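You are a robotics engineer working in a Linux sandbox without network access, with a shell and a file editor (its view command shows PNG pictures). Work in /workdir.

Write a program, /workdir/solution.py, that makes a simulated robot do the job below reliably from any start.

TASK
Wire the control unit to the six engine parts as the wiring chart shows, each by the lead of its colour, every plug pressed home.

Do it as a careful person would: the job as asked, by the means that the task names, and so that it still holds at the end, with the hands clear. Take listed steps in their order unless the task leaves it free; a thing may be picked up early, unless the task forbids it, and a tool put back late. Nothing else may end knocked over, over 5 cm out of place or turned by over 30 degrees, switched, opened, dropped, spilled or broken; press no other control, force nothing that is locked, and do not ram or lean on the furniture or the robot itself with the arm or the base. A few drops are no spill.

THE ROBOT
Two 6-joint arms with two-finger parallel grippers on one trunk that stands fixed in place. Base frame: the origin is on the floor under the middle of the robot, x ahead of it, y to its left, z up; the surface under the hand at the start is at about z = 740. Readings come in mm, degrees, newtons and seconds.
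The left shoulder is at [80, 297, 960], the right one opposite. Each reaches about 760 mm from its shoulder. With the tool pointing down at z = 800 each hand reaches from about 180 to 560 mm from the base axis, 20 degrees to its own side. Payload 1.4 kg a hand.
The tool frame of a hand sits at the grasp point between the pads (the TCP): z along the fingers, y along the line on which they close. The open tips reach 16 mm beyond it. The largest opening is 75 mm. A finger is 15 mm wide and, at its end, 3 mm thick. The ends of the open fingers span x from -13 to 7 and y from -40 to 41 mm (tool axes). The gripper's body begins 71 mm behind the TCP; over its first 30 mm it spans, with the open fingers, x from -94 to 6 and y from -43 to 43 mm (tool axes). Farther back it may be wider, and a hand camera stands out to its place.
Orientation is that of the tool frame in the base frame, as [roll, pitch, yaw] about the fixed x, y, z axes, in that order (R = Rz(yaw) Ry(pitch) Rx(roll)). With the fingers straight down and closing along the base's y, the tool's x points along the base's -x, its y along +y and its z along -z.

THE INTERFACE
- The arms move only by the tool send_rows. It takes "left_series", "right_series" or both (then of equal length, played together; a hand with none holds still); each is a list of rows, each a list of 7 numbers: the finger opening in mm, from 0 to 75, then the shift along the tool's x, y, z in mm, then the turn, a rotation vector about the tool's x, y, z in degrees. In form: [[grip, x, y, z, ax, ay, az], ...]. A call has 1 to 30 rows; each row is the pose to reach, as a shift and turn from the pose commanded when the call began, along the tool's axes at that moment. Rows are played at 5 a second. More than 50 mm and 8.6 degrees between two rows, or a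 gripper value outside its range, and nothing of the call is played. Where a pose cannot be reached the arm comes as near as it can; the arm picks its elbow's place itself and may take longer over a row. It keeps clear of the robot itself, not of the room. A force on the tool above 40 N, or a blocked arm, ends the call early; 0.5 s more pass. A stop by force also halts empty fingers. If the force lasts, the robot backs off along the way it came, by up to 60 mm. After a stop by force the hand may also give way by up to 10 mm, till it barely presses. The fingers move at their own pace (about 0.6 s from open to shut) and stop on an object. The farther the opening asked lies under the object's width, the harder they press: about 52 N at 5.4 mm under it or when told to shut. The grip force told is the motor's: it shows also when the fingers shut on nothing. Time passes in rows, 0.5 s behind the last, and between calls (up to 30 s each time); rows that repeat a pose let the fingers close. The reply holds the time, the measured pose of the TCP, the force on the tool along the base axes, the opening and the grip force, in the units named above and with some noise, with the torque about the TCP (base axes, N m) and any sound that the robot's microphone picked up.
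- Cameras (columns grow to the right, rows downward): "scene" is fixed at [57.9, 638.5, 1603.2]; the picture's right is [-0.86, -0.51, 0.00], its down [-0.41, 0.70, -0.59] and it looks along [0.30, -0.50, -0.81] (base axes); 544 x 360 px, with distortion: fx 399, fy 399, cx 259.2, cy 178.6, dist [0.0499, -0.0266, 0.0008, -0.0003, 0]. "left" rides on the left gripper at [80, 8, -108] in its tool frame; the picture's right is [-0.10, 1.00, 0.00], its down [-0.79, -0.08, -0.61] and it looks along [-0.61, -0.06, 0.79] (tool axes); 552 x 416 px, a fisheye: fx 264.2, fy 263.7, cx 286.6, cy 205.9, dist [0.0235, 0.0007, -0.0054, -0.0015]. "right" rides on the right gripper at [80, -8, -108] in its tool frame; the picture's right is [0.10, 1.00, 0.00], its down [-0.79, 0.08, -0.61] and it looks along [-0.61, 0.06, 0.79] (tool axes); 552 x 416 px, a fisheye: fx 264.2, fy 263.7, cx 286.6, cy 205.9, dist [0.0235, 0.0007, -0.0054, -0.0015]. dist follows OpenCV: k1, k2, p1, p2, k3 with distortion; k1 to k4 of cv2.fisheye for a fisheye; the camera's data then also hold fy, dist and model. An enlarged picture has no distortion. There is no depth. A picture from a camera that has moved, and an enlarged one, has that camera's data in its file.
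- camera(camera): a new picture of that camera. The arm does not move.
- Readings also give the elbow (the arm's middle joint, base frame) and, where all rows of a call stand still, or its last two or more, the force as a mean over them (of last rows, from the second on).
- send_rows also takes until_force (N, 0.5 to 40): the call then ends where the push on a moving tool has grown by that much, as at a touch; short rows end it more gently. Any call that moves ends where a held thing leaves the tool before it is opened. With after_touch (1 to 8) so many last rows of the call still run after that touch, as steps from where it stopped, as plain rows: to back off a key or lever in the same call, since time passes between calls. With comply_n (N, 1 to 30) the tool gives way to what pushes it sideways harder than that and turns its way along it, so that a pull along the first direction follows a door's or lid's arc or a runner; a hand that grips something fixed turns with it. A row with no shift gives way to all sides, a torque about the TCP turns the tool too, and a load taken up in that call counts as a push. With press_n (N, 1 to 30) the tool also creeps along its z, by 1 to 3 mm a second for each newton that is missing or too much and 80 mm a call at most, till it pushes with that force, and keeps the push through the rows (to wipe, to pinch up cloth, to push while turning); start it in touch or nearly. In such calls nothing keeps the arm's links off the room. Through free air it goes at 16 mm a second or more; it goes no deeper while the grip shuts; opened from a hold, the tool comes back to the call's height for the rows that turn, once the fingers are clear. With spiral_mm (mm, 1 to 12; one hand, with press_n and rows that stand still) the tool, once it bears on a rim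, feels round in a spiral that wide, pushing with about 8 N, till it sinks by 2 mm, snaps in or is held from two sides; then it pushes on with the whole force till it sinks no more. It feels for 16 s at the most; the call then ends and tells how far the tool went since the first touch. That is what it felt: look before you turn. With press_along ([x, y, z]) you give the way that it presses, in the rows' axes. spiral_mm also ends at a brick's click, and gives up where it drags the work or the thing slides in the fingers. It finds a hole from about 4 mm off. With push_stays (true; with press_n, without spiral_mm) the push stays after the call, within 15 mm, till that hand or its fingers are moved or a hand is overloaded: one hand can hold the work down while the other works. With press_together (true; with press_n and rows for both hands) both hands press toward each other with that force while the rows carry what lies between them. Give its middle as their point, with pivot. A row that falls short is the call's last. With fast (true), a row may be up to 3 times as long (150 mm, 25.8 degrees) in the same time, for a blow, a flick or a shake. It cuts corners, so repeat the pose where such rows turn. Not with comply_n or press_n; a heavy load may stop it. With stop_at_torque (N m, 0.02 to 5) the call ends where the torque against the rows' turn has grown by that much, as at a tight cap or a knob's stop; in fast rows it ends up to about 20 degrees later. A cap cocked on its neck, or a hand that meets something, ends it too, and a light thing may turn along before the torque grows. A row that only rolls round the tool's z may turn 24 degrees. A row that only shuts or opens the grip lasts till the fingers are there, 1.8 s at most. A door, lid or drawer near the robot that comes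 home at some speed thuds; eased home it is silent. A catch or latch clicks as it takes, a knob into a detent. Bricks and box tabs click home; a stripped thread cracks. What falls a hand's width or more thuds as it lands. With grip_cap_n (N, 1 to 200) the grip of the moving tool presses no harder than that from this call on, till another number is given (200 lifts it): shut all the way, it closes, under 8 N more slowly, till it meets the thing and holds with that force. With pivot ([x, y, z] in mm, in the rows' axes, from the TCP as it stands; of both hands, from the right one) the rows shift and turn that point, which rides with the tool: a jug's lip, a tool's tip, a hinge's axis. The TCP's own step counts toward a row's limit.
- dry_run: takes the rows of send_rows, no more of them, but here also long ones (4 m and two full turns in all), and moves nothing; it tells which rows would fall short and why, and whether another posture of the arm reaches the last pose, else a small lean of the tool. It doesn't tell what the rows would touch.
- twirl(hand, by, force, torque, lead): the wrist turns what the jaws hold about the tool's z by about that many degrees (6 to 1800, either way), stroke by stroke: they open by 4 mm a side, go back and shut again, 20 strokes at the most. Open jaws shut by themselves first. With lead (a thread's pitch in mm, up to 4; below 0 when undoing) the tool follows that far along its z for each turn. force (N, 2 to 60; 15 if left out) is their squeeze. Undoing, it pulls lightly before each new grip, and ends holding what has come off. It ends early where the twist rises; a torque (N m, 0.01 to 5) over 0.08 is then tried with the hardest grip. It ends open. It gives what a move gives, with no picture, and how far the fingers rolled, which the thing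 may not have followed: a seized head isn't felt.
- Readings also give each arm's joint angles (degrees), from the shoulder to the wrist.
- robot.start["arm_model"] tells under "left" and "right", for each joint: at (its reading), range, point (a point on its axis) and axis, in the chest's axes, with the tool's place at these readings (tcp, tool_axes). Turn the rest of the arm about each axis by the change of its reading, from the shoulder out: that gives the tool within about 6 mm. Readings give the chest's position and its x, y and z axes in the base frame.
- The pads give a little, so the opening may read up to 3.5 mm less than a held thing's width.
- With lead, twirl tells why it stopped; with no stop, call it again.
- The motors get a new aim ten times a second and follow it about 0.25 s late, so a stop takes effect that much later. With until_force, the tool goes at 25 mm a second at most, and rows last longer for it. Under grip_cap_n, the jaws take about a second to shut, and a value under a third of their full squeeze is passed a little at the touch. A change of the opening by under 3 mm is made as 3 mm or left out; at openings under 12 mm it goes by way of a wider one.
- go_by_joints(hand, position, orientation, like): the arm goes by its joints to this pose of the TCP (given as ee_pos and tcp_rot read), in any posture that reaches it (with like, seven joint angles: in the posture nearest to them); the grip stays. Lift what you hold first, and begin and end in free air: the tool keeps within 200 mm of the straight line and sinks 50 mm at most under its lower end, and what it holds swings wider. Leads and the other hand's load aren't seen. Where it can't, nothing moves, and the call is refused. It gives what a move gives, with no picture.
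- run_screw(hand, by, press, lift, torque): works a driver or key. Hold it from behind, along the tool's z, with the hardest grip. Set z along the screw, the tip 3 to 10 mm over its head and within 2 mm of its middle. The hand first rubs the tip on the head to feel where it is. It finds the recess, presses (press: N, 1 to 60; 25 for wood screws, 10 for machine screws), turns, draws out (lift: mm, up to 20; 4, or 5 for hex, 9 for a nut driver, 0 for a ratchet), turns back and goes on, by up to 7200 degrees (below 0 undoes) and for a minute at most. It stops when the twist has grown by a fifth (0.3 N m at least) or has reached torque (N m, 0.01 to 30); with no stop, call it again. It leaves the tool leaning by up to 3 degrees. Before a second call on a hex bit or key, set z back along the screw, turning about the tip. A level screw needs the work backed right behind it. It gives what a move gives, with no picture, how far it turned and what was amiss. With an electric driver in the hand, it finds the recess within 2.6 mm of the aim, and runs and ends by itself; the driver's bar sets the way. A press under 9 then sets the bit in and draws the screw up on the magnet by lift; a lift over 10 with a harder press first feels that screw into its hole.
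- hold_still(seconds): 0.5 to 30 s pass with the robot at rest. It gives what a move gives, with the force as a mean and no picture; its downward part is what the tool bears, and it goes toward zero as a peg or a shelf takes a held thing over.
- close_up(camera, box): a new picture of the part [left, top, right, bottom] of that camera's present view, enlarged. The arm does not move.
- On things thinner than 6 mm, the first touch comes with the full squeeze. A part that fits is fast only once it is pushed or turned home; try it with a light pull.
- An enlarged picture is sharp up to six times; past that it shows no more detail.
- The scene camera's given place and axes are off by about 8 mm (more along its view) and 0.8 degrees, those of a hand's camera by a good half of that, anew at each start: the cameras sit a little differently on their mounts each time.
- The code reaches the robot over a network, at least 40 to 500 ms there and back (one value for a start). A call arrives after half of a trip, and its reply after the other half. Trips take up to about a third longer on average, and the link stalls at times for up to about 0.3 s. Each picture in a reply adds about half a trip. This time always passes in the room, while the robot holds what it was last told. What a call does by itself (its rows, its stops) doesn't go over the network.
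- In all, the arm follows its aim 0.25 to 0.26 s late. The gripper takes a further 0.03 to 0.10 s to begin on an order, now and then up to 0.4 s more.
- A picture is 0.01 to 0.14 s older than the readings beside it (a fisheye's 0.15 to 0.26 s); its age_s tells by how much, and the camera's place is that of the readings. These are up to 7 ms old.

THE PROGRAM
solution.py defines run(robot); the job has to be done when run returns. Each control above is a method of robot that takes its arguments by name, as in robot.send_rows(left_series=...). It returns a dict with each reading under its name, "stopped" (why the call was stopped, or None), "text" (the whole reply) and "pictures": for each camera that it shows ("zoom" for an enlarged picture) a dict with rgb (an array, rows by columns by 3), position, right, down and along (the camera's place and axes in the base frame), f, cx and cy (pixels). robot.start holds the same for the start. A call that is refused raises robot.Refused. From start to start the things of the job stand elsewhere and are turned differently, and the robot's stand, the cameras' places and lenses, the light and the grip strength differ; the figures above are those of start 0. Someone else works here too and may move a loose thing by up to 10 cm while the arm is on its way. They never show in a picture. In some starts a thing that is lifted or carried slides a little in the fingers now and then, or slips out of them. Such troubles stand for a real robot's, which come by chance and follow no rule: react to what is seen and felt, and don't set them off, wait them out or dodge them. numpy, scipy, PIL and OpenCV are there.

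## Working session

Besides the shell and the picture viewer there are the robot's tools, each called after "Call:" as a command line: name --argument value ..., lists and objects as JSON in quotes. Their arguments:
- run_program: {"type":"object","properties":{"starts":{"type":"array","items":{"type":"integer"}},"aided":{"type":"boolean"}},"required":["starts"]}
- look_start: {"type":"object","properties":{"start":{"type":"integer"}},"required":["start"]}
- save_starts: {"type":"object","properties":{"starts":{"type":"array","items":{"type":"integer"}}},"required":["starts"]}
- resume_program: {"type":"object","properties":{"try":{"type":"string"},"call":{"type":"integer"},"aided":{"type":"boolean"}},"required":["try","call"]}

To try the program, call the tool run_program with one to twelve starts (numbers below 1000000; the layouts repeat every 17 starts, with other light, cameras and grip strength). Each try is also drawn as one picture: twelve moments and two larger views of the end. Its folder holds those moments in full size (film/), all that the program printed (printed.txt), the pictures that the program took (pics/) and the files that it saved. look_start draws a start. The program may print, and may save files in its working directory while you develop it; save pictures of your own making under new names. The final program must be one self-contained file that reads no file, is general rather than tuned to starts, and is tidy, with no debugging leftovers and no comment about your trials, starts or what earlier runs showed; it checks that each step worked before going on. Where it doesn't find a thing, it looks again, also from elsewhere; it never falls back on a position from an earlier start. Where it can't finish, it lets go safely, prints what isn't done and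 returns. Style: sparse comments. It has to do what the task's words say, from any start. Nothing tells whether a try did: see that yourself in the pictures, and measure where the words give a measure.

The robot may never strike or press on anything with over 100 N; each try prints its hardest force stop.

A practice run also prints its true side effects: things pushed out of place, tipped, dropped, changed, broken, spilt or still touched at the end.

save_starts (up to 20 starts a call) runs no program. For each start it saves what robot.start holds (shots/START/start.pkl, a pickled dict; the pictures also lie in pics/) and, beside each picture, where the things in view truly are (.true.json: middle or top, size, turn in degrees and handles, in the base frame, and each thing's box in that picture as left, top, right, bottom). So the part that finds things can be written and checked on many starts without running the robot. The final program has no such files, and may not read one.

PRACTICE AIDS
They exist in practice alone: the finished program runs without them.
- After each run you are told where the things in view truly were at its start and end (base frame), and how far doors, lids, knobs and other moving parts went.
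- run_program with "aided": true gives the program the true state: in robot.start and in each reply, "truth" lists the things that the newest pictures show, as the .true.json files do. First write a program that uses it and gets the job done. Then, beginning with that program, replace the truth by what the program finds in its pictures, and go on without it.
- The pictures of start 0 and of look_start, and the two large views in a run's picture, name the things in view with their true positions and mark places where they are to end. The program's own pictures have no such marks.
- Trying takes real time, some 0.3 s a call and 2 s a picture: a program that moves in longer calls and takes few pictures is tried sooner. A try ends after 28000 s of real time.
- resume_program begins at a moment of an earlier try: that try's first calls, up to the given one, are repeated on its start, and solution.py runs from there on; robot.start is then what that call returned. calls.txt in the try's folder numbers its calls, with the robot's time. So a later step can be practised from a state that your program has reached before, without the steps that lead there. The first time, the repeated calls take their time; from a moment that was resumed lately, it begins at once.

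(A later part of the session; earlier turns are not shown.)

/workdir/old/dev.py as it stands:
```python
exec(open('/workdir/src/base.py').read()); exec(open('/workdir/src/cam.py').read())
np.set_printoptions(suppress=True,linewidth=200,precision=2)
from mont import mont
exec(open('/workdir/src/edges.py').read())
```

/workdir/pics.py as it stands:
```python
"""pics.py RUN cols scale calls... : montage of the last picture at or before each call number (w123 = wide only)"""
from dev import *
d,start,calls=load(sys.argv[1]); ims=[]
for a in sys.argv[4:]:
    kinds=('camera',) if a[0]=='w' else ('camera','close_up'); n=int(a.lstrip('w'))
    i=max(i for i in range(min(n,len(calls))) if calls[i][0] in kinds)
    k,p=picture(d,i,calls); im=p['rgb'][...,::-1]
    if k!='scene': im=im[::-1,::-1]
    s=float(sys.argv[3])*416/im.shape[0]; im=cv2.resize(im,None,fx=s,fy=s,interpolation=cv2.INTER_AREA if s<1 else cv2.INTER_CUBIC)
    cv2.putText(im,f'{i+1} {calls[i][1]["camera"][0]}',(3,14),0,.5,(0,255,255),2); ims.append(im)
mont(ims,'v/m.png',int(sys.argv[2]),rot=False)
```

View /workdir/v/m.png

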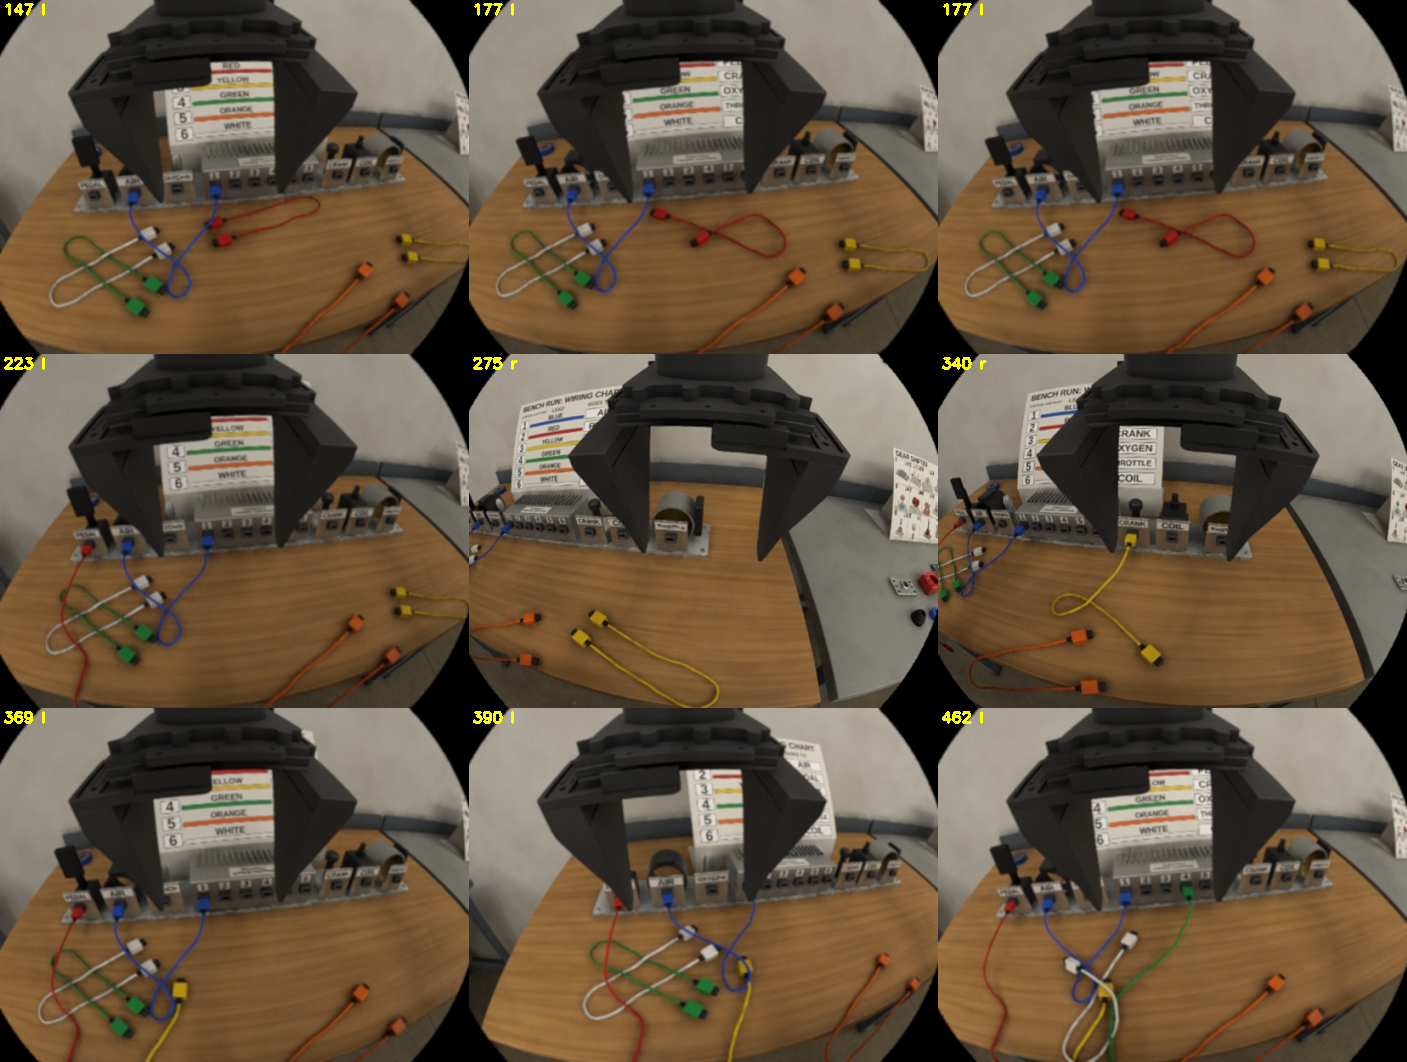

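```bash
cd /workdir && sed -n '/^\[341\]/,/^\[362\]/p' runs/020_start1/out.txt | cut -c1-150; sed -n '/^\[281\]/,/^\[294\]/p' runs/020_start1/out.txt | cut -c1-150;  sed -n '/^\[545\]/,/^\[551\]/p' runs/020_start1/out.txt | cut -c1-150; python3 pics.py 020_start1 5 0.66 341 343 346 355 356 281 283 286 547 550
```

```text
[341] inspect yellow 0.72 0.93 [ 317.22 -104.25  745.97] [-127.84   -0.63   -0.74]
[341] PLAN yellow [ 317.22 -104.25  745.97] -127.84 left (31 False 0) 3 0.85
[345] inspect yellow 0.46 0.96 [ 313.   -110.21  749.02] [-127.98   -2.08   -0.68]
[348] inspect yellow 0.42 1.0 [ 312.8  -110.25  749.16] [-127.9    -1.82   -0.18]
[353] down 0.0 0 0.0 [ 0.46 -0.1   2.22] [0.6 0.9 6.6]
[354] grip 19.0
[356] held 0.14 0.33 [-0.33  0.34 -5.61  0.26 17.67 -0.25] 19.0
[356] TROUBLE the yellow plug does not sit in the fingers
[356] lay [452.77 154.58 747.  ] 24.68
[359] TROUBLE in recover the yellow lead is caught
[360] TROUBLE in recover the left arm stopped short: stopped in row 5 (left hand): the force on the tool passed its limit at 40 N (the readings are fr
[361] HEARD pop
[365] blobs yellow ((0.96 [466. 218. 747.]) (0.71 [418. 260. 747.]) (0.71 [434. 234. 747.]) (0.66 [394. 356. 747.]))
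[367] HEARD thud
[369] blobs yellow ((0.98 [382. 286. 747.]) (0.49 [292. 318. 747.]) (0.49 [330. 296. 747.]) (0.48 [462. 524. 747.]))
[370] inspect yellow 0.77 0.92 [379.98 285.66 747.86] [-4.4  -0.14 -0.63]
[370] PLAN yellow [379.98 285.66 747.86] -4.4 left (31 False 0) 3 4.81
[372] inspect yellow 0.49 0.69 [379.5  286.4  749.14] [-4.12  0.48 -0.29]
[375] inspect yellow 0.47 0.63 [380.19 286.4  749.1 ] [-3.39  0.23 -0.17]
[382] down 0.29 -18 0.0 [-11.99  -0.38  -0.33] [-16.8   0.1  32.6]
[383] TROUBLE the left arm stopped short: stopped in row 1 (left hand): the force on the tool passed its limit at 40 N (the readings are from after th
[383] lay [452.77 154.58 747.  ] 24.68
[384] TROUBLE in recover the yellow plug slipped out of the fingers
[390] blobs green ((0.97 [356. 352. 747.]) (0.96 [320. 374. 747.]))
[391] inspect green 0.69 0.93 [358.24 353.6  744.35] [-124.74    0.88    0.39]
[392] inspect green 0.71 0.93 [320.34 375.77 746.99] [-122.99    0.21   -0.22]
[392] PLAN green [358.24 353.6  744.35] -124.74 left (31 True 0) None 15.0
[394] inspect green 0.65 0.78 [356.65 354.67 748.4 ] [-124.38    1.19    1.63]
[397] inspect green 0.67 0.91 [357.18 356.75 747.77] [-124.24    3.31   -1.1 ]
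[402] down 0.0 0 0.0 [-0.33 -0.08  1.81] [-6.8 -4.1 21.3]
[403] grip 19.2
[405] held 0.56 0.69 [ 0.97  1.09 -0.46  0.43  2.16  1.  ] 19.0
[405] lay [452.53 184.58 747.  ] -97.44
[412] carried (300.0 300.0) 35 3.43
[418] blobs green ((0.98 [454. 184. 747.]) (0.91 [256. 352. 747.]) (0.43 [450. 274. 747.]) (0.36 [478. 386. 747.]))
[419] inspect green 0.54 0.49 [455.9  186.32 745.53] [-86.54   2.77  -2.71]
[420] inspect green 0.75 0.85 [254.25 352.38 746.16] [-147.17   -1.95    2.23]
[420] PLAN green [455.9  186.32 745.53] -86.54 left (31 False 0) 4 1.19
[422] inspect green 0.44 0.77 [450.74 182.13 747.74] [-76.59  13.28  -0.63]
[425] inspect green 0.6 0.88 [451.42 183.27 747.04] [-77.49  13.86  -1.  ]
[430] down 0.0 0 0.0 [-1.21 -0.33  2.56] [-3.1 -0.3  8.5]
[431] grip 19.0
[433] held 0.51 0.63 [-3.07  0.72 -0.28 -0.05 -0.39 -0.36] 19.0
[442] carried (300.0 300.0) 43 5.33
[443] sight 0.81 [-0.2   0.94 -0.34 -0.06  1.31  0.21]
[444] held 0.52 0.72 [-4.44  0.13  1.85  0.07  2.71 -0.39] 19.0
[444] bench 0.93 [0.75 1.29 0.22 0.01 0.28 0.  ]
[444] nose [-72.5   -1.86   0.24] [ 0.14  2.69 -0.11] [-0.5 -1.1  1.8]
[447] held 0.49 0.74 [ 1.36  0.2  -0.34  0.1  -1.4   0.74] 19.0
[447] bench 0.98 [-0.15 -0.46 -0.08 -0.04  0.9   0.18]
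[447] nose [-30.46   2.3    2.99] [ 0.1  -2.42  1.23] [-3.5  2.   0.6]
[449] held 0.43 0.78 [-1.29  0.08  0.24  0.1  -1.01  0.58] 19.0
[449] bench 0.98 [-0.22  0.01 -0.23 -0.1   0.84  0.02]
[449] nose [-23.47   0.02   0.17] [ 0.28 -3.41  1.76] [-4.3  1.7  1. ]
[451] held 0.48 0.73 [-0.34 -0.01  0.1   0.09  0.02  0.17] 19.0
[451] bench 0.94 [ 0.2   0.   -0.03 -0.1   0.89  0.02]
[451] nose [-14.25   0.81  -1.56] [ 0.6  -3.16  1.9 ] [-3.4  1.5  0.8]
[453] held 0.48 0.82 [-0.15  0.04  0.07  0.05 -0.09  0.22] 19.0
[453] bench 0.92 [-0.18  0.02 -0.19 -0.11  0.81  0.04]
[453] nose [-3.31  1.24 -0.06] [ 0.73 -3.22  2.19] [-4.1  2.3  0.9]
[454] touch [-0.96  0.54  0.42]
[455] press 5 [3.58 0.79 0.72] [-7.9  1.1  1.2] snappopthud
[456] held 0.5 0.74 [-0.07  0.04  0.04  0.01 -0.02  0.05] 19.0
[456] bench 0.94 [ 1.73  0.83  0.95 -0.11  0.46  0.2 ]
[456] nose [0.83 0.55 0.26] [ 1.13 -2.92  2.21] [-7.9  1.1  1.2]
[457] HEARD snap
[457] press 22.0 [ 6.06 -0.81 -0.26] [-6.1  2.4  5.3] snap
[458] held 0.5 0.73 [ 0.07 -0.04 -0.09  0.04  0.13  0.08] 19.0
[458] bench 0.9 [-1.14 -1.24 -0.88 -0.08  0.6   0.13]
[458] nose [8.   0.74 0.35] [ 1.31 -1.87  1.8 ] [-6.1  2.4  5.3]
[460] SEATED 4
[462] blobs green ()
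[464] blobs green ()
[466] blobs green ((0.46 [350. 254. 747.]) (0.37 [300. 270. 747.]))
[467] inspect green -0.52 0.18 [347.17 253.83 756.51] [139.46 -10.81  39.25]
[468] inspect green 0.02 0.0 [243.85 284.26 753.28] [128.   5. -13.]
[470] blobs green ()
[474] blobs green ((0.46 [524. 170. 747.]) (0.42 [358. 246. 747.]) (0.37 [488. 168. 747.]))
[477] blobs green ((0.39 [308. 258. 747.]))
[478] inspect green -0.47 0.15 [319.96 265.45 753.99] [41.08 -6.67 50.52]
[478] TROUBLE no loose green plug in sight
[480] blobs green ()
[482] blobs green ()
[484] blobs green ((0.39 [348. 252. 747.]) (0.38 [534. 130. 747.]) (0.37 [260. 266. 747.]) (0.36 [300. 268. 747.]))
[485] inspect green -0.56 0.18 [348.49 258.71 752.4 ] [127.57   0.72  37.09]
[486] inspect green 0.46 0.31 [553.09 124.1  766.77] [-91.06   3.69  13.53]
[488] blobs green ()
[491] blobs green ((0.48 [530. 160. 747.]) (0.42 [354. 248. 747.]))
[494] blobs green ((0.36 [312. 258. 747.]))
[495] inspect green -0.45 0.11 [321.02 266.47 752.98] [ 44.88 -12.04  49.97]
[495] TROUBLE no loose green plug in sight
[497] blobs orange ((0.98 [328.  10. 747.]) (0.91 [252. -32. 747.]) (0.47 [308.  44. 747.]) (0.46 [272. 118. 747.]))
[498] inspect orange 0.73 0.96 [326.36  10.23 748.77] [-61.54   0.6   -0.03]
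[499] inspect orange 0.72 0.79 [249.72 -30.2  748.98] [-72.43  -2.83   2.47]
[499] PLAN orange [249.72 -30.2  748.98] -72.43 left (31 False 0) 5 3.07
[501] inspect orange 0.6 0.7 [249.77 -37.53 749.45] [-72.68  -2.9    2.92]
[504] inspect orange 0.65 0.81 [249.99 -37.32 750.09] [-72.7   -2.93   2.03]
[511] down 0.34 28 4.0 [-4.48 -0.87 -1.95] [ 0.2  0.9 -1.7]
[512] grip 19.0
[515] held 0.39 0.66 [-0.8   0.61  0.52 -0.72  0.61 -0.15] 19.0
[524] carried (300.0 300.0) 42 3.13
[525] sight 0.8 [-0.83  0.37 -0.07 -0.04  1.39  0.21]
[526] held 0.55 0.69 [-0.69  0.06  0.27 -0.11  0.27 -0.01] 19.0
[526] bench 0.93 [ 0.6   1.01  0.36  0.06  0.33 -0.07]
[526] nose [-69.3   -0.73  -0.4 ] [0.16 0.56 0.11] [ 0.  -1.1  1.1]
[529] held 0.48 0.78 [-0.08 -0.04  0.18  0.18 -0.61 -0.18] 19.0
[529] bench 0.94 [-0.26 -0.13  0.12 -0.07  0.55  0.1 ]
[529] nose [-33.54   0.2   -1.14] [ 0.41 -0.54 -0.11] [-4.4  2.7 -0.1]
[531] held 0.49 0.79 [ 0.09 -0.04 -0.05 -0.17  0.08 -0.21] 19.0
[531] bench 0.95 [-0.07  0.11 -0.19 -0.13  0.54  0.01]
[531] nose [-22.33  -0.89   1.23] [ 0.16 -0.53 -0.37] [-3.2  2.1  1.5]
[533] held 0.5 0.78 [ 0.37 -0.05 -0.17  0.01 -0.22 -0.07] 19.0
[533] bench 0.94 [ 0.32  0.02  0.01 -0.09  0.56  0.09]
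[533] nose [-12.57  -0.3    0.29] [ 0.17 -0.73 -0.34] [-3.4  1.8  0.8]
[535] held 0.53 0.78 [-0.21  0.03  0.08  0.04  0.05  0.15] 19.0
[535] bench 0.96 [-0.13 -0.05 -0.17 -0.07  0.49  0.09]
[535] nose [-3.84  0.07 -0.32] [ 0.2  -0.65 -0.19] [-2.8  1.6  0.3]
[536] touch [ 2.87  0.85 -1.35]
[537] press 5 [4.27 0.3  0.38] [-7.4  1.1 -0.2] snap
[538] held 0.52 0.79 [ 0.15 -0.02 -0.04 -0.07 -0.01 -0.16] 19.0
[538] bench 0.97 [ 1.77  0.62  0.76 -0.11  0.29  0.16]
[538] nose [ 5.64  0.5  -1.47] [-0.04 -1.03 -0.25] [-7.4  1.1 -0.2]
[539] HEARD snap
[539] press 22.0 [ 6.76 -1.99 -0.81] [-4.8  2.3  0.5] snap
[540] held 0.54 0.76 [ 0.19 -0.05 -0.08  0.   -0.15 -0.1 ] 19.0
[540] bench 0.92 [-1.83 -1.31 -0.84 -0.08  0.6   0.08]
[540] nose [14.37 -0.5  -1.54] [-0.13 -1.06 -0.6 ] [-4.8  2.3  0.5]
[542] SEATED 5
[544] blobs orange ((0.99 [374. -18. 747.]) (0.78 [392. 126. 747.]) (0.56 [522.  88. 747.]) (0.55 [348. 152. 747.]))
[545] inspect orange 0.74 0.97 [373.53 -16.43 748.05] [-106.25   -2.04   -1.  ]
[545] PLAN orange [373.53 -16.43 748.05] -106.25 left (31 False 0) None 12.0
[547] inspect orange 0.45 0.97 [373.13 -19.39 747.8 ] [-105.06   -1.58   -0.5 ]
[550] inspect orange 0.08 0.78 [372.46 -19.84 748.08] [-105.47   -1.39   -0.8 ]
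[550] TROUBLE the orange plug has moved
[554] blobs orange ((0.99 [374. -16. 747.]) (0.77 [392. 128. 747.]) (0.57 [354. 148. 747.]) (0.54 [452. 102. 747.]))
[555] inspect orange 0.69 0.99 [374.82 -15.21 747.44] [-105.39   -0.77   -2.05]
[555] PLAN orange [374.82 -15.21 747.44] -105.39 left (31 False 0) None 15.0
[557] inspect orange 0.54 0.99 [373.1  -19.34 747.65] [-105.12   -1.78   -0.52]
[560] inspect orange 0.04 0.75 [372.41 -20.29 748.25] [-105.41   -1.44   -0.86]
[560] TROUBLE the orange plug has moved
[564] blobs red ()
[566] blobs red ()
[568] blobs red ()
[570] blobs red ()
[572] blobs red ()
[574] blobs red ()
[574] TROUBLE no loose red plug in sight
[576] blobs red ()
[578] blobs red ()
[580] blobs red ()
[582] blobs red ()
[584] blobs red ()
[586] blobs red ()
[586] TROUBLE no loose red plug in sight
[589] blobs white ((0.98 [454. 242. 747.]) (0.94 [ 352. -520.  747.]) (0.9 [ 502. -520.  747.]) (0.89 [408. 350. 747.]))
[592] blobs white ((0.97 [406. 338. 747.]) (0.96 [456. 238. 747.]) (0.6 [ 546. -160.  747.]) (0.55 [544. 366. 747.]))
[593] inspect white 0.72 0.95 [401.22 335.23 753.85] [ 59.04   4.05 -65.64]
[594] inspect white 0.74 0.97 [453.94 238.82 747.66] [-31.3   -2.19  -1.06]
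[594] PLAN white [453.94 238.82 747.66] -31.3 left (31 False 0) 6 8.54
[596] inspect white 0.74 0.87 [453.89 239.07 748.6 ] [-30.92   0.27  -1.04]
[599] inspect white 0.73 0.87 [453.89 236.83 748.26] [-31.05  -0.22  -0.8 ]
[605] down 0.0 -24 4 [-0.49 -0.13 -0.84] [-1.9  1.   0.3]
[606] grip 18.9
[609] held 0.6 0.76 [ 2.95  0.62 -2.26  0.41 -2.11 -0.23] 18.9
[617] HEARD thud, thud
[617] carried (300.0 300.0) 37 2.88
[618] sight 0.87 [-0.58  0.02  0.06  0.01  1.4   0.1 ]
[619] held 0.64 0.83 [-0.28  0.17  0.1  -0.04  0.63  0.16] 18.7
[619] bench 1.0 [-0.12  0.62  0.65 -0.02  0.51  0.03]
[619] nose [-67.37  -0.73  -2.04] [0.34 0.88 0.32] [-3.5  2.5  0.5]
[622] held 0.64 0.86 [ 0.23 -0.03 -0.12  0.15 -0.1   0.01] 18.7
[622] bench 0.98 [ 0.21  0.13 -0.26 -0.05  0.41  0.08]
[622] nose [-32.71  -0.09   0.53] [-0.28 -0.63  0.  ] [-3.3  0.8  0.5]
[624] held 0.64 0.64 [ 0.81 -0.07 -0.27  0.33 -0.74 -0.18] 18.7
[624] bench 0.95 [-0.1   0.38 -0.01 -0.05  0.31  0.11]
[624] nose [-22.98  -1.56  -0.17] [ 0.05 -1.35 -0.17] [-2.4  1.8 -0.3]
[626] held 0.63 0.65 [-0.12 -0.04  0.02  0.06  0.05 -0.11] 18.7
[626] bench 0.9 [ 0.22 -0.36 -0.07 -0.01  0.29  0.12]
[626] nose [-12.06   1.36  -0.81] [ 0.27 -1.16 -0.29] [-4.2  0.9 -0.2]
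[628] held 0.62 0.84 [-1.46  0.13  0.73  0.02  0.38 -0.01] 18.7
[628] bench 0.91 [-0.13  0.27  0.17 -0.1   0.19  0.1 ]
[628] nose [-4.5  -0.04 -0.24] [ 0.28 -0.66 -0.29] [-3.8  2.8 -0.1]
[629] touch [0.21 0.9  0.33]
[630] press 5 [4.29 0.98 1.9 ] [-9.7  3.7  0.4] snapthud, thud
[631] held 0.64 0.7 [ 1.37 -0.11 -0.67 -0.06 -0.51 -0.03] 18.7
[631] bench 0.9 [ 2.09  1.    0.49 -0.07 -0.01  0.33]
[631] nose [3.91 0.91 1.51] [ 0.31 -1.35 -0.08] [-9.7  3.7  0.4]
[632] press 22.0 [-1.5  -1.19 -2.14] [ 1.6 -2.   0.6] 
[633] held 0.61 0.73 [-1.79  0.07  0.78 -0.04  1.83  0.28] 18.9
[633] bench 0.89 [-1.26 -1.35  0.45 -0.06  0.23  0.17]
[633] nose [ 1.4   1.   -1.91] [ 0.67  2.   -0.44] [ 1.6 -2.   0.6]
[634] HEARD snap
[634] press stop the left arm stopped short: stopped in row 11 (left hand): the arm was blocked; the commanded pose is now the measured one
[634] press 28.0 [10.21 -0.02 -0.03] [-1.2  0.3 -2.4] snap
[635] held 0.61 0.68 [ 1.64 -0.11 -0.88 -0.08 -0.35 -0.38] 18.7
[635] bench 0.89 [ 0.22  0.91 -0.75  0.    0.44  0.22]
[635] nose [13.1  -0.25 -1.81] [-0.66  1.33 -0.16] [-1.2  0.3 -2.4]
[637] SEATED 6
[640] blobs white ((0.58 [538.  -6. 747.]) (0.47 [544. 378. 747.]) (0.45 [496.   8. 747.]) (0.44 [470.  20. 747.]))
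[641] inspect white -0.1 0.03 [547.99 367.48 746.35] [-35.41   0.44   0.05]
[645] blobs white ((0.7 [ 526. -520.  747.]) (0.66 [ 488. -520.  747.]) (0.63 [ 546. -164.  747.]) (0.61 [ 446. -520.  747.]))
[646] inspect white 0.29 0.04 [ 541.73 -524.16  748.81] [98.1   0.17  0.32]
[647] inspect white 0.45 0.01 [ 439.99 -519.5   755.55] [108.77 -19.61  12.01]
[650] blobs white ((0.65 [542. 356. 747.]) (0.58 [ 548. -170.  747.]) (0.57 [ 548. -258.  747.]) (0.43 [508.  34. 747.]))
[652] blobs white ((0.46 [338.  70. 747.]) (0.44 [310.  84. 747.]))
[655] blobs white ((0.95 [ 382. -520.  747.]) (0.93 [ 540. -520.  747.]) (0.54 [ 548. -282.  747.]) (0.51 [ 548. -256.  747.]))
[658] blobs white ((0.42 [368.  52. 747.]) (0.42 [336.  68. 747.]) (0.4 [400.  34. 747.]))
[658] TROUBLE no loose white plug in sight
[661] blobs white ((0.73 [ 544. -164.  747.]) (0.7 [ 492. -520.  747.]) (0.67 [ 454. -520.  747.]) (0.51 [ 546. -292.  747.]))
[662] inspect white 0.28 0.06 [ 508.9  -523.91  749.83] [97.84  0.06  0.24]
[664] blobs white ((0.68 [ 546. -168.  747.]) (0.68 [ 518. -520.  747.]) (0.6 [ 546. -294.  747.]) (0.59 [ 454. -520.  747.]))
[665] inspect white 0.26 0.08 [ 504.05 -525.14  747.3 ] [105.32   0.49   0.2 ]
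[667] blobs white ((0.73 [ 546. -172.  747.]) (0.67 [ 546. -292.  747.]) (0.57 [544. -44. 747.]) (0.54 [ 478. -520.  747.]))
[669] blobs white ((0.86 [ 536. -520.  747.]) (0.76 [ 546. -278.  747.]) (0.62 [476.  96. 747.]) (0.6 [ 544. -228.  747.]))
[671] blobs white ((0.58 [ 546. -166.  747.]) (0.53 [ 502. -520.  747.]) (0.51 [ 548. -292.  747.]) (0.48 [ 454. -520.  747.]))
[672] inspect white 0.24 0.08 [ 488.72 -526.37  749.02] [100.36   0.02  -0.18]
[674] blobs white ((0.95 [ 394. -520.  747.]) (0.9 [ 508. -520.  747.]) (0.55 [ 548. -276.  747.]) (0.53 [ 548. -168.  747.]))
[674] TROUBLE no loose white plug in sight
[676] blobs yellow ()
[678] blobs yellow ()
[680] blobs yellow ((0.45 [494. 156. 747.]) (0.38 [410. 132. 747.]))
[683] blobs yellow ()
[686] blobs yellow ()
[689] blobs yellow ((0.49 [444.  96. 747.]) (0.49 [492.  86. 747.]) (0.37 [388. 102. 747.]))
[689] TROUBLE no loose yellow plug in sight
[691] blobs yellow ()
[693] blobs yellow ()
[696] blobs yellow ()
[699] blobs yellow ((0.44 [482. 100. 747.]))
[702] blobs yellow ((0.51 [412. 136. 747.]))
[705] blobs yellow ((0.64 [490.  78. 747.]) (0.63 [446.  92. 747.]) (0.49 [366. 100. 747.]))
[705] TROUBLE no loose yellow plug in sight
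[707] blobs green ()
[709] blobs green ()
[711] blobs green ((0.38 [534. 126. 747.]))
[712] inspect green 0.5 0.33 [564.34 126.56 758.57] [-87.79   4.43  12.57]
[714] blobs green ((0.43 [206. 262. 747.]))
[715] inspect green 0.06 0.16 [204.3  262.43 746.51] [90.36 -0.04  0.08]
[718] blobs green ((0.42 [530. 158. 747.]) (0.37 [298. 152. 747.]))
[719] inspect green -0.48 0.52 [265.41 131.42 755.42] [-129.58  -24.17   51.28]
[722] blobs green ()
[722] TROUBLE no loose green plug in sight
[724] blobs green ()
[726] blobs green ((0.37 [530. 100. 747.]))
[727] inspect green 0.46 0.31 [546.7  112.53 769.  ] [ 95.3   26.69 -13.98]
< truncated lines 246-470 >
... down 0.0 -24 4 [-0.49 -0.13 -0.84] [-1.9  1.   0.3]
[606] grip 18.9
[609] held 0.6 0.76 [ 2.95  0.62 -2.26  0.41 -2.11 -0.23] 18.9
[617] HEARD thud, thud
[617] carried (300.0 300.0) 37 2.88
[618] sight 0.87 [-0.58  0.02  0.06  0.01  1.4   0.1 ]
[619] held 0.64 0.83 [-0.28  0.17  0.1  -0.04  0.63  0.16] 18.7
[619] bench 1.0 [-0.12  0.62  0.65 -0.02  0.51  0.03]
[619] nose [-67.37  -0.73  -2.04] [0.34 0.88 0.32] [-3.5  2.5  0.5]
[622] held 0.64 0.86 [ 0.23 -0.03 -0.12  0.15 -0.1   0.01] 18.7
[622] bench 0.98 [ 0.21  0.13 -0.26 -0.05  0.41  0.08]
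[622] nose [-32.71  -0.09   0.53] [-0.28 -0.63  0.  ] [-3.3  0.8  0.5]
[624] held 0.64 0.64 [ 0.81 -0.07 -0.27  0.33 -0.74 -0.18] 18.7
[624] bench 0.95 [-0.1   0.38 -0.01 -0.05  0.31  0.11]
[624] nose [-22.98  -1.56  -0.17] [ 0.05 -1.35 -0.17] [-2.4  1.8 -0.3]
[626] held 0.63 0.65 [-0.12 -0.04  0.02  0.06  0.05 -0.11] 18.7
[626] bench 0.9 [ 0.22 -0.36 -0.07 -0.01  0.29  0.12]
[626] nose [-12.06   1.36  -0.81] [ 0.27 -1.16 -0.29] [-4.2  0.9 -0.2]
[628] held 0.62 0.84 [-1.46  0.13  0.73  0.02  0.38 -0.01] 18.7
[628] bench 0.91 [-0.13  0.27  0.17 -0.1   0.19  0.1 ]
[628] nose [-4.5  -0.04 -0.24] [ 0.28 -0.66 -0.29] [-3.8  2.8 -0.1]
[629] touch [0.21 0.9  0.33]
[630] press 5 [4.29 0.98 1.9 ] [-9.7  3.7  0.4] snapthud, thud
[631] held 0.64 0.7 [ 1.37 -0.11 -0.67 -0.06 -0.51 -0.03] 18.7
[631] bench 0.9 [ 2.09  1.    0.49 -0.07 -0.01  0.33]
[631] nose [3.91 0.91 1.51] [ 0.31 -1.35 -0.08] [-9.7  3.7  0.4]
[632] press 22.0 [-1.5  -1.19 -2.14] [ 1.6 -2.   0.6] 
[633] held 0.61 0.73 [-1.79  0.07  0.78 -0.04  1.83  0.28] 18.9
[633] bench 0.89 [-1.26 -1.35  0.45 -0.06  0.23  0.17]
[633] nose [ 1.4   1.   -1.91] [ 0.67  2.   -0.44] [ 1.6 -2.   0.6]
[634] HEARD snap
[634] press stop the left arm stopped short: stopped in row 11 (left hand): the arm was blocked; the commanded pose is now the measured one
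[634] press 28.0 [10.21 -0.02 -0.03] [-1.2  0.3 -2.4] snap
[635] held 0.61 0.68 [ 1.64 -0.11 -0.88 -0.08 -0.35 -0.38] 18.7
[635] bench 0.89 [ 0.22  0.91 -0.75  0.    0.44  0.22]
[635] nose [13.1  -0.25 -1.81] [-0.66  1.33 -0.16] [-1.2  0.3 -2.4]
[637] SEATED 6
[640] blobs white ((0.58 [538.  -6. 747.]) (0.47 [544. 378. 747.]) (0.45 [496.   8. 747.]) (0.44 [470.  20. 747.]))
[641] inspect white -0.1 0.03 [547.99 367.48 746.35] [-35.41   0.44   0.05]
[645] blobs white ((0.7 [ 526. -520.  747.]) (0.66 [ 488. -520.  747.]) (0.63 [ 546. -164.  747.]) (0.61 [ 446. -520.  747.]))
[646] inspect white 0.29 0.04 [ 541.73 -524.16  748.81] [98.1   0.17  0.32]
[647] inspect white 0.45 0.01 [ 439.99 -519.5   755.55] [108.77 -19.61  12.01]
[650] blobs white ((0.65 [542. 356. 747.]) (0.58 [ 548. -170.  747.]) (0.57 [ 548. -258.  747.]) (0.43 [508.  34. 747.]))
[652] blobs white ((0.46 [338.  70. 747.]) (0.44 [310.  84. 747.]))
[655] blobs white ((0.95 [ 382. -520.  747.]) (0.93 [ 540. -520.  747.]) (0.54 [ 548. -282.  747.]) (0.51 [ 548. -256.  747.]))
[658] blobs white ((0.42 [368.  52. 747.]) (0.42 [336.  68. 747.]) (0.4 [400.  34. 747.]))
[658] TROUBLE no loose white plug in sight
[661] blobs white ((0.73 [ 544. -164.  747.]) (0.7 [ 492. -520.  747.]) (0.67 [ 454. -520.  747.]) (0.51 [ 546. -292.  747.]))
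[662] inspect white 0.28 0.06 [ 508.9  -523.91  749.83] [97.84  0.06  0.24]
[664] blobs white ((0.68 [ 546. -168.  747.]) (0.68 [ 518. -520.  747.]) (0.6 [ 546. -294.  747.]) (0.59 [ 454. -520.  747.]))
[665] inspect white 0.26 0.08 [ 504.05 -525.14  747.3 ] [105.32   0.49   0.2 ]
[667] blobs white ((0.73 [ 546. -172.  747.]) (0.67 [ 546. -292.  747.]) (0.57 [544. -44. 747.]) (0.54 [ 478. -520.  747.]))
[669] blobs white ((0.86 [ 536. -520.  747.]) (0.76 [ 546. -278.  747.]) (0.62 [476.  96. 747.]) (0.6 [ 544. -228.  747.]))
[671] blobs white ((0.58 [ 546. -166.  747.]) (0.53 [ 502. -520.  747.]) (0.51 [ 548. -292.  747.]) (0.48 [ 454. -520.  747.]))
[672] inspect white 0.24 0.08 [ 488.72 -526.37  749.02] [100.36   0.02  -0.18]
[674] blobs white ((0.95 [ 394. -520.  747.]) (0.9 [ 508. -520.  747.]) (0.55 [ 548. -276.  747.]) (0.53 [ 548. -168.  747.]))
[674] TROUBLE no loose white plug in sight
[676] blobs yellow ()
[678] blobs yellow ()
[680] blobs yellow ((0.45 [494. 156. 747.]) (0.38 [410. 132. 747.]))
[683] blobs yellow ()
[686] blobs yellow ()
[689] blobs yellow ((0.49 [444.  96. 747.]) (0.49 [492.  86. 747.]) (0.37 [388. 102. 747.]))
[689] TROUBLE no loose yellow plug in sight
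[691] blobs yellow ()
[693] blobs yellow ()
[696] blobs yellow ()
[699] blobs yellow ((0.44 [482. 100. 747.]))
[702] blobs yellow ((0.51 [412. 136. 747.]))
[705] blobs yellow ((0.64 [490.  78. 747.]) (0.63 [446.  92. 747.]) (0.49 [366. 100. 747.]))
[705] TROUBLE no loose yellow plug in sight
[707] blobs green ()
[709] blobs green ()
[711] blobs green ((0.38 [534. 126. 747.]))
[712] inspect green 0.5 0.33 [564.34 126.56 758.57] [-87.79   4.43  12.57]
[714] blobs green ((0.43 [206. 262. 747.]))
[715] inspect green 0.06 0.16 [204.3  262.43 746.51] [90.36 -0.04  0.08]
[718] blobs green ((0.42 [530. 158. 747.]) (0.37 [298. 152. 747.]))
[719] inspect green -0.48 0.52 [265.41 131.42 755.42] [-129.58  -24.17   51.28]
[722] blobs green ()
[722] TROUBLE no loose green plug in sight
[724] blobs green ()
[726] blobs green ((0.37 [530. 100. 747.]))
[727] inspect green 0.46 0.31 [546.7  112.53 769.  ] [ 95.3   26.69 -13.98]
[729] blobs green ((0.36 [534. 128. 747.]))
[730] inspect green 0.51 0.33 [564.86 126.11 760.15] [-91.51  13.95 -14.71]
[732] blobs green ((0.47 [206. 258. 747.]))
[733] inspect green 0.07 0.14 [204.29 260.23 746.04] [80.96 -0.09  0.32]
[736] blobs green ((0.43 [530. 160. 747.]))
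[739] blobs green ()
[739] TROUBLE no loose green plug in sight
[741] blobs orange ((0.99 [374. -16. 747.]) (0.66 [406. 110. 747.]) (0.57 [352. 148. 747.]) (0.53 [508.  92. 747.]))
[742] inspect orange 0.69 0.99 [375.17 -15.53 746.86] [-106.48   -0.73   -1.97]
[742] PLAN orange [375.17 -15.53 746.86] -106.48 left (31 False 0) None 18.0
[744] inspect orange 0.51 0.98 [373.58 -19.81 747.64] [-106.23   -1.55   -0.56]
[747] inspect orange -0.03 0.73 [371.95 -20.79 748.32] [-106.63   -1.64   -0.77]
[747] TROUBLE the orange plug has moved
[751] blobs orange ((0.99 [376. -16. 747.]) (0.67 [406. 110. 747.]) (0.56 [354. 148. 747.]) (0.52 [388. 164. 747.]))
[752] inspect orange 0.7 0.99 [375.61 -15.9  746.8 ] [-106.6    -0.77   -2.05]
[752] PLAN orange [375.61 -15.9  746.8 ] -106.6 left (31 False 0) None 21.0
[754] inspect orange 0.48 0.97 [373.27 -19.9  747.38] [-106.37   -1.53   -0.54]
[757] inspect orange 0.02 0.75 [373.47 -19.88 748.31] [-106.41   -1.35   -0.69]
[757] TROUBLE the orange plug has moved
[761] cpu 117.44
[545] inspect orange 0.74 0.97 [373.53 -16.43 748.05] [-106.25   -2.04   -1.  ]
[545] PLAN orange [373.53 -16.43 748.05] -106.25 left (31 False 0) None 12.0
[547] inspect orange 0.45 0.97 [373.13 -19.39 747.8 ] [-105.06   -1.58   -0.5 ]
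[550] inspect orange 0.08 0.78 [372.46 -19.84 748.08] [-105.47   -1.39   -0.8 ]
[550] TROUBLE the orange plug has moved
[554] blobs orange ((0.99 [374. -16. 747.]) (0.77 [392. 128. 747.]) (0.57 [354. 148. 747.]) (0.54 [452. 102. 747.]))
[555] inspect orange 0.69 0.99 [374.82 -15.21 747.44] [-105.39   -0.77   -2.05]
[555] PLAN orange [374.82 -15.21 747.44] -105.39 left (31 False 0) None 15.0
[557] inspect orange 0.54 0.99 [373.1  -19.34 747.65] [-105.12   -1.78   -0.52]
[560] inspect orange 0.04 0.75 [372.41 -20.29 748.25] [-105.41   -1.44   -0.86]
[560] TROUBLE the orange plug has moved
[564] blobs red ()
[566] blobs red ()
[568] blobs red ()
[570] blobs red ()
[572] blobs red ()
[574] blobs red ()
[574] TROUBLE no loose red plug in sight
[576] blobs red ()
[578] blobs red ()
[580] blobs red ()
[582] blobs red ()
[584] blobs red ()
[586] blobs red ()
[586] TROUBLE no loose red plug in sight
[589] blobs white ((0.98 [454. 242. 747.]) (0.94 [ 352. -520.  747.]) (0.9 [ 502. -520.  747.]) (0.89 [408. 350. 747.]))
[592] blobs white ((0.97 [406. 338. 747.]) (0.96 [456. 238. 747.]) (0.6 [ 546. -160.  747.]) (0.55 [544. 366. 747.]))
[593] inspect white 0.72 0.95 [401.22 335.23 753.85] [ 59.04   4.05 -65.64]
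[594] inspect white 0.74 0.97 [453.94 238.82 747.66] [-31.3   -2.19  -1.06]
[594] PLAN white [453.94 238.82 747.66] -31.3 left (31 False 0) 6 8.54
[596] inspect white 0.74 0.87 [453.89 239.07 748.6 ] [-30.92   0.27  -1.04]
[599] inspect white 0.73 0.87 [453.89 236.83 748.26] [-31.05  -0.22  -0.8 ]
[605] down 0.0 -24 4 [-0.49 -0.13 -0.84] [-1.9  1.   0.3]
[606] grip 18.9
[609] held 0.6 0.76 [ 2.95  0.62 -2.26  0.41 -2.11 -0.23] 18.9
[617] HEARD thud, thud
[617] carried (300.0 300.0) 37 2.88
[618] sight 0.87 [-0.58  0.02  0.06  0.01  1.4   0.1 ]
[619] held 0.64 0.83 [-0.28  0.17  0.1  -0.04  0.63  0.16] 18.7
[619] bench 1.0 [-0.12  0.62  0.65 -0.02  0.51  0.03]
[619] nose [-67.37  -0.73  -2.04] [0.34 0.88 0.32] [-3.5  2.5  0.5]
[622] held 0.64 0.86 [ 0.23 -0.03 -0.12  0.15 -0.1   0.01] 18.7
[622] bench 0.98 [ 0.21  0.13 -0.26 -0.05  0.41  0.08]
[622] nose [-32.71  -0.09   0.53] [-0.28 -0.63  0.  ] [-3.3  0.8  0.5]
[624] held 0.64 0.64 [ 0.81 -0.07 -0.27  0.33 -0.74 -0.18] 18.7
[624] bench 0.95 [-0.1   0.38 -0.01 -0.05  0.31  0.11]
[624] nose [-22.98  -1.56  -0.17] [ 0.05 -1.35 -0.17] [-2.4  1.8 -0.3]
[626] held 0.63 0.65 [-0.12 -0.04  0.02  0.06  0.05 -0.11] 18.7
[626] bench 0.9 [ 0.22 -0.36 -0.07 -0.01  0.29  0.12]
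[626] nose [-12.06   1.36  -0.81] [ 0.27 -1.16 -0.29] [-4.2  0.9 -0.2]
[628] held 0.62 0.84 [-1.46  0.13  0.73  0.02  0.38 -0.01] 18.7
[628] bench 0.91 [-0.13  0.27  0.17 -0.1   0.19  0.1 ]
[628] nose [-4.5  -0.04 -0.24] [ 0.28 -0.66 -0.29] [-3.8  2.8 -0.1]
[629] touch [0.21 0.9  0.33]
[630] press 5 [4.29 0.98 1.9 ] [-9.7  3.7  0.4] snapthud, thud
[631] held 0.64 0.7 [ 1.37 -0.11 -0.67 -0.06 -0.51 -0.03] 18.7
[631] bench 0.9 [ 2.09  1.    0.49 -0.07 -0.01  0.33]
[631] nose [3.91 0.91 1.51] [ 0.31 -1.35 -0.08] [-9.7  3.7  0.4]
[632] press 22.0 [-1.5  -1.19 -2.14] [ 1.6 -2.   0.6] 
[633] held 0.61 0.73 [-1.79  0.07  0.78 -0.04  1.83  0.28] 18.9
[633] bench 0.89 [-1.26 -1.35  0.45 -0.06  0.23  0.17]
[633] nose [ 1.4   1.   -1.91] [ 0.67  2.   -0.44] [ 1.6 -2.   0.6]
[634] HEARD snap
[634] press stop the left arm stopped short: stopped in row 11 (left hand): the arm was blocked; the commanded pose is now the measured one
[634] press 28.0 [10.21 -0.02 -0.03] [-1.2  0.3 -2.4] snap
[635] held 0.61 0.68 [ 1.64 -0.11 -0.88 -0.08 -0.35 -0.38] 18.7
[635] bench 0.89 [ 0.22  0.91 -0.75  0.    0.44  0.22]
[635] nose [13.1  -0.25 -1.81] [-0.66  1.33 -0.16] [-1.2  0.3 -2.4]
[637] SEATED 6
[640] blobs white ((0.58 [538.  -6. 747.]) (0.47 [544. 378. 747.]) (0.45 [496.   8. 747.]) (0.44 [470.  20. 747.]))
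[641] inspect white -0.1 0.03 [547.99 367.48 746.35] [-35.41   0.44   0.05]
[645] blobs white ((0.7 [ 526. -520.  747.]) (0.66 [ 488. -520.  747.]) (0.63 [ 546. -164.  747.]) (0.61 [ 446. -520.  747.]))
[646] inspect white 0.29 0.04 [ 541.73 -524.16  748.81] [98.1   0.17  0.32]
[647] inspect white 0.45 0.01 [ 439.99 -519.5   755.55] [108.77 -19.61  12.01]
[650] blobs white ((0.65 [542. 356. 747.]) (0.58 [ 548. -170.  747.]) (0.57 [ 548. -258.  747.]) (0.43 [508.  34. 747.]))
[652] blobs white ((0.46 [338.  70. 747.]) (0.44 [310.  84. 747.]))
[655] blobs white ((0.95 [ 382. -520.  747.]) (0.93 [ 540. -520.  747.]) (0.54 [ 548. -282.  747.]) (0.51 [ 548. -256.  747.]))
[658] blobs white ((0.42 [368.  52. 747.]) (0.42 [336.  68. 747.]) (0.4 [400.  34. 747.]))
[658] TROUBLE no loose white plug in sight
[661] blobs white ((0.73 [ 544. -164.  747.]) (0.7 [ 492. -520.  747.]) (0.67 [ 454. -520.  747.]) (0.51 [ 546. -292.  747.]))
[662] inspect white 0.28 0.06 [ 508.9  -523.91  749.83] [97.84  0.06  0.24]
[664] blobs white ((0.68 [ 546. -168.  747.]) (0.68 [ 518. -520.  747.]) (0.6 [ 546. -294.  747.]) (0.59 [ 454. -520.  747.]))
[665] inspect white 0.26 0.08 [ 504.05 -525.14  747.3 ] [105.32   0.49   0.2 ]
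[667] blobs white ((0.73 [ 546. -172.  747.]) (0.67 [ 546. -292.  747.]) (0.57 [544. -44. 747.]) (0.54 [ 478. -520.  747.]))
[669] blobs white ((0.86 [ 536. -520.  747.]) (0.76 [ 546. -278.  747.]) (0.62 [476.  96. 747.]) (0.6 [ 544. -228.  747.]))
[671] blobs white ((0.58 [ 546. -166.  747.]) (0.53 [ 502. -520.  747.]) (0.51 [ 548. -292.  747.]) (0.48 [ 454. -520.  747.]))
[672] inspect white 0.24 0.08 [ 488.72 -526.37  749.02] [100.36   0.02  -0.18]
[674] blobs white ((0.95 [ 394. -520.  747.]) (0.9 [ 508. -520.  747.]) (0.55 [ 548. -276.  747.]) (0.53 [ 548. -168.  747.]))
[674] TROUBLE no loose white plug in sight
[676] blobs yellow ()
[678] blobs yellow ()
[680] blobs yellow ((0.45 [494. 156. 747.]) (0.38 [410. 132. 747.]))
[683] blobs yellow ()
[686] blobs yellow ()
[689] blobs yellow ((0.49 [444.  96. 747.]) (0.49 [492.  86. 747.]) (0.37 [388. 102. 747.]))
[689] TROUBLE no loose yellow plug in sight
[691] blobs yellow ()
[693] blobs yellow ()
[696] blobs yellow ()
[699] blobs yellow ((0.44 [482. 100. 747.]))
[702] blobs yellow ((0.51 [412. 136. 747.]))
[705] blobs yellow ((0.64 [490.  78. 747.]) (0.63 [446.  92. 747.]) (0.49 [366. 100. 747.]))
[705] TROUBLE no loose yellow plug in sight
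[707] blobs green ()
[709] blobs green ()
[711] blobs green ((0.38 [534. 126. 747.]))
[712] inspect green 0.5 0.33 [564.34 126.56 758.57] [-87.79   4.43  12.57]
[714] blobs green ((0.43 [206. 262. 747.]))
[715] inspect green 0.06 0.16 [204.3  262.43 746.51] [90.36 -0.04  0.08]
[718] blobs green ((0.42 [530. 158. 747.]) (0.37 [298. 152. 747.]))
[719] inspect green -0.48 0.52 [265.41 131.42 755.42] [-129.58  -24.17   51.28]
[722] blobs green ()
[722] TROUBLE no loose green plug in sight
[724] blobs green ()
[726] blobs green ((0.37 [530. 100. 747.]))
[727] inspect green 0.46 0.31 [546.7  112.53 769.  ] [ 95.3   26.69 -13.98]
[729] blobs green ((0.36 [534. 128. 747.]))
[730] inspect green 0.51 0.33 [564.86 126.11 760.15] [-91.51  13.95 -14.71]
[732] blobs green ((0.47 [206. 258. 747.]))
[733] inspect green 0.07 0.14 [204.29 260.23 746.04] [80.96 -0.09  0.32]
[736] blobs green ((0.43 [530. 160. 747.]))
[739] blobs green ()
[739] TROUBLE no loose green plug in sight
[741] blobs orange ((0.99 [374. -16. 747.]) (0.66 [406. 110. 747.]) (0.57 [352. 148. 747.]) (0.53 [508.  92. 747.]))
[742] inspect orange 0.69 0.99 [375.17 -15.53 746.86] [-106.48   -0.73   -1.97]
[742] PLAN orange [375.17 -15.53 746.86] -106.48 left (31 False 0) None 18.0
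[744] inspect orange 0.51 0.98 [373.58 -19.81 747.64] [-106.23   -1.55   -0.56]
[747] inspect orange -0.03 0.73 [371.95 -20.79 748.32] [-106.63   -1.64   -0.77]
[747] TROUBLE the orange plug has moved
[751] blobs orange ((0.99 [376. -16. 747.]) (0.67 [406. 110. 747.]) (0.56 [354. 148. 747.]) (0.52 [388. 164. 747.]))
[752] inspect orange 0.7 0.99 [375.61 -15.9  746.8 ] [-106.6    -0.77   -2.05]
[752] PLAN orange [375.61 -15.9  746.8 ] -106.6 left (31 False 0) None 21.0
[754] inspect orange 0.48 0.97 [373.27 -19.9  747.38] [-106.37   -1.53   -0.54]
[757] inspect orange 0.02 0.75 [373.47 -19.88 748.31] [-106.41   -1.35   -0.69]
[757] TROUBLE the orange plug has moved
[761] cpu 117.44
```

```bash
cd /workdir && cat > rng.sh <<'E'
#!/bin/bash
# rng.sh RUN lo hi [grep pattern]
awk -v lo=$2 -v hi=$3 '{n=substr($1,2)+0; if(n>=lo&&n<=hi)print}' runs/$1/out.txt | grep -E "${4:-.}" | cut -c1-140 | head -45
E
chmod +x rng.sh
```

```text
(no output)
```

View /workdir/v/m.png

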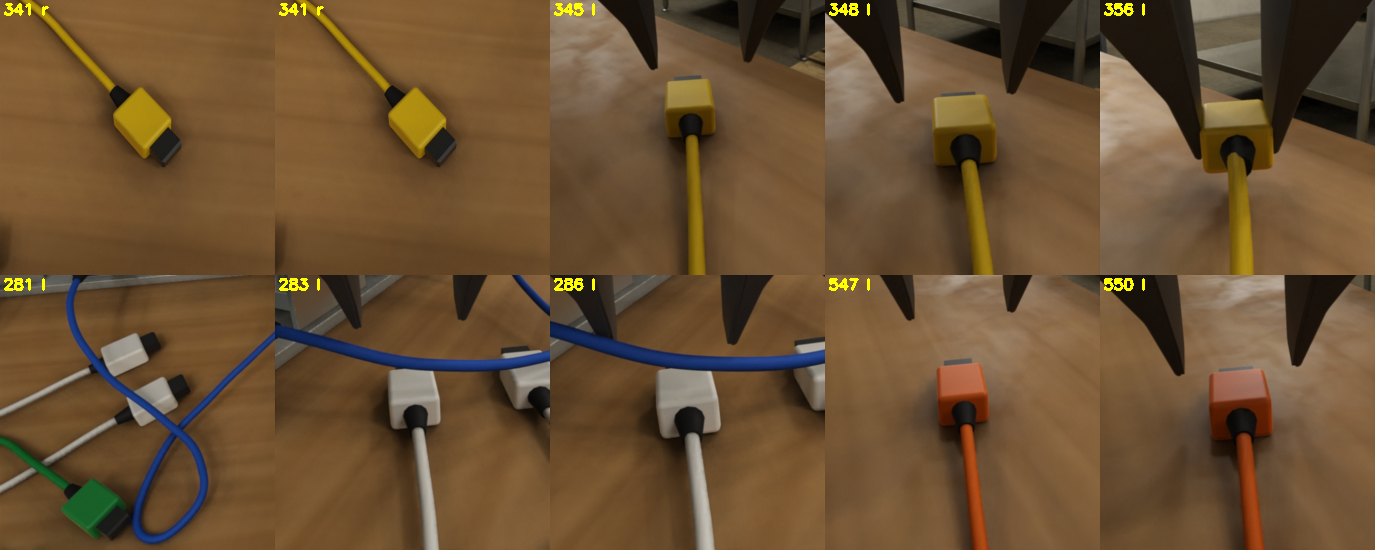

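```bash
cd /workdir && python3 pics.py 020_start8 4 0.72 w34 w76 w129 w170 w201 w243 w284 w331 w374 w419 w469 w523 && cp v/m.png v/m8.png && python3 pics.py 020_start0 4 0.72 w34 w91 w135 w169 w210 w254 w282 w313 w358 w373
```

```text
(no output)
```

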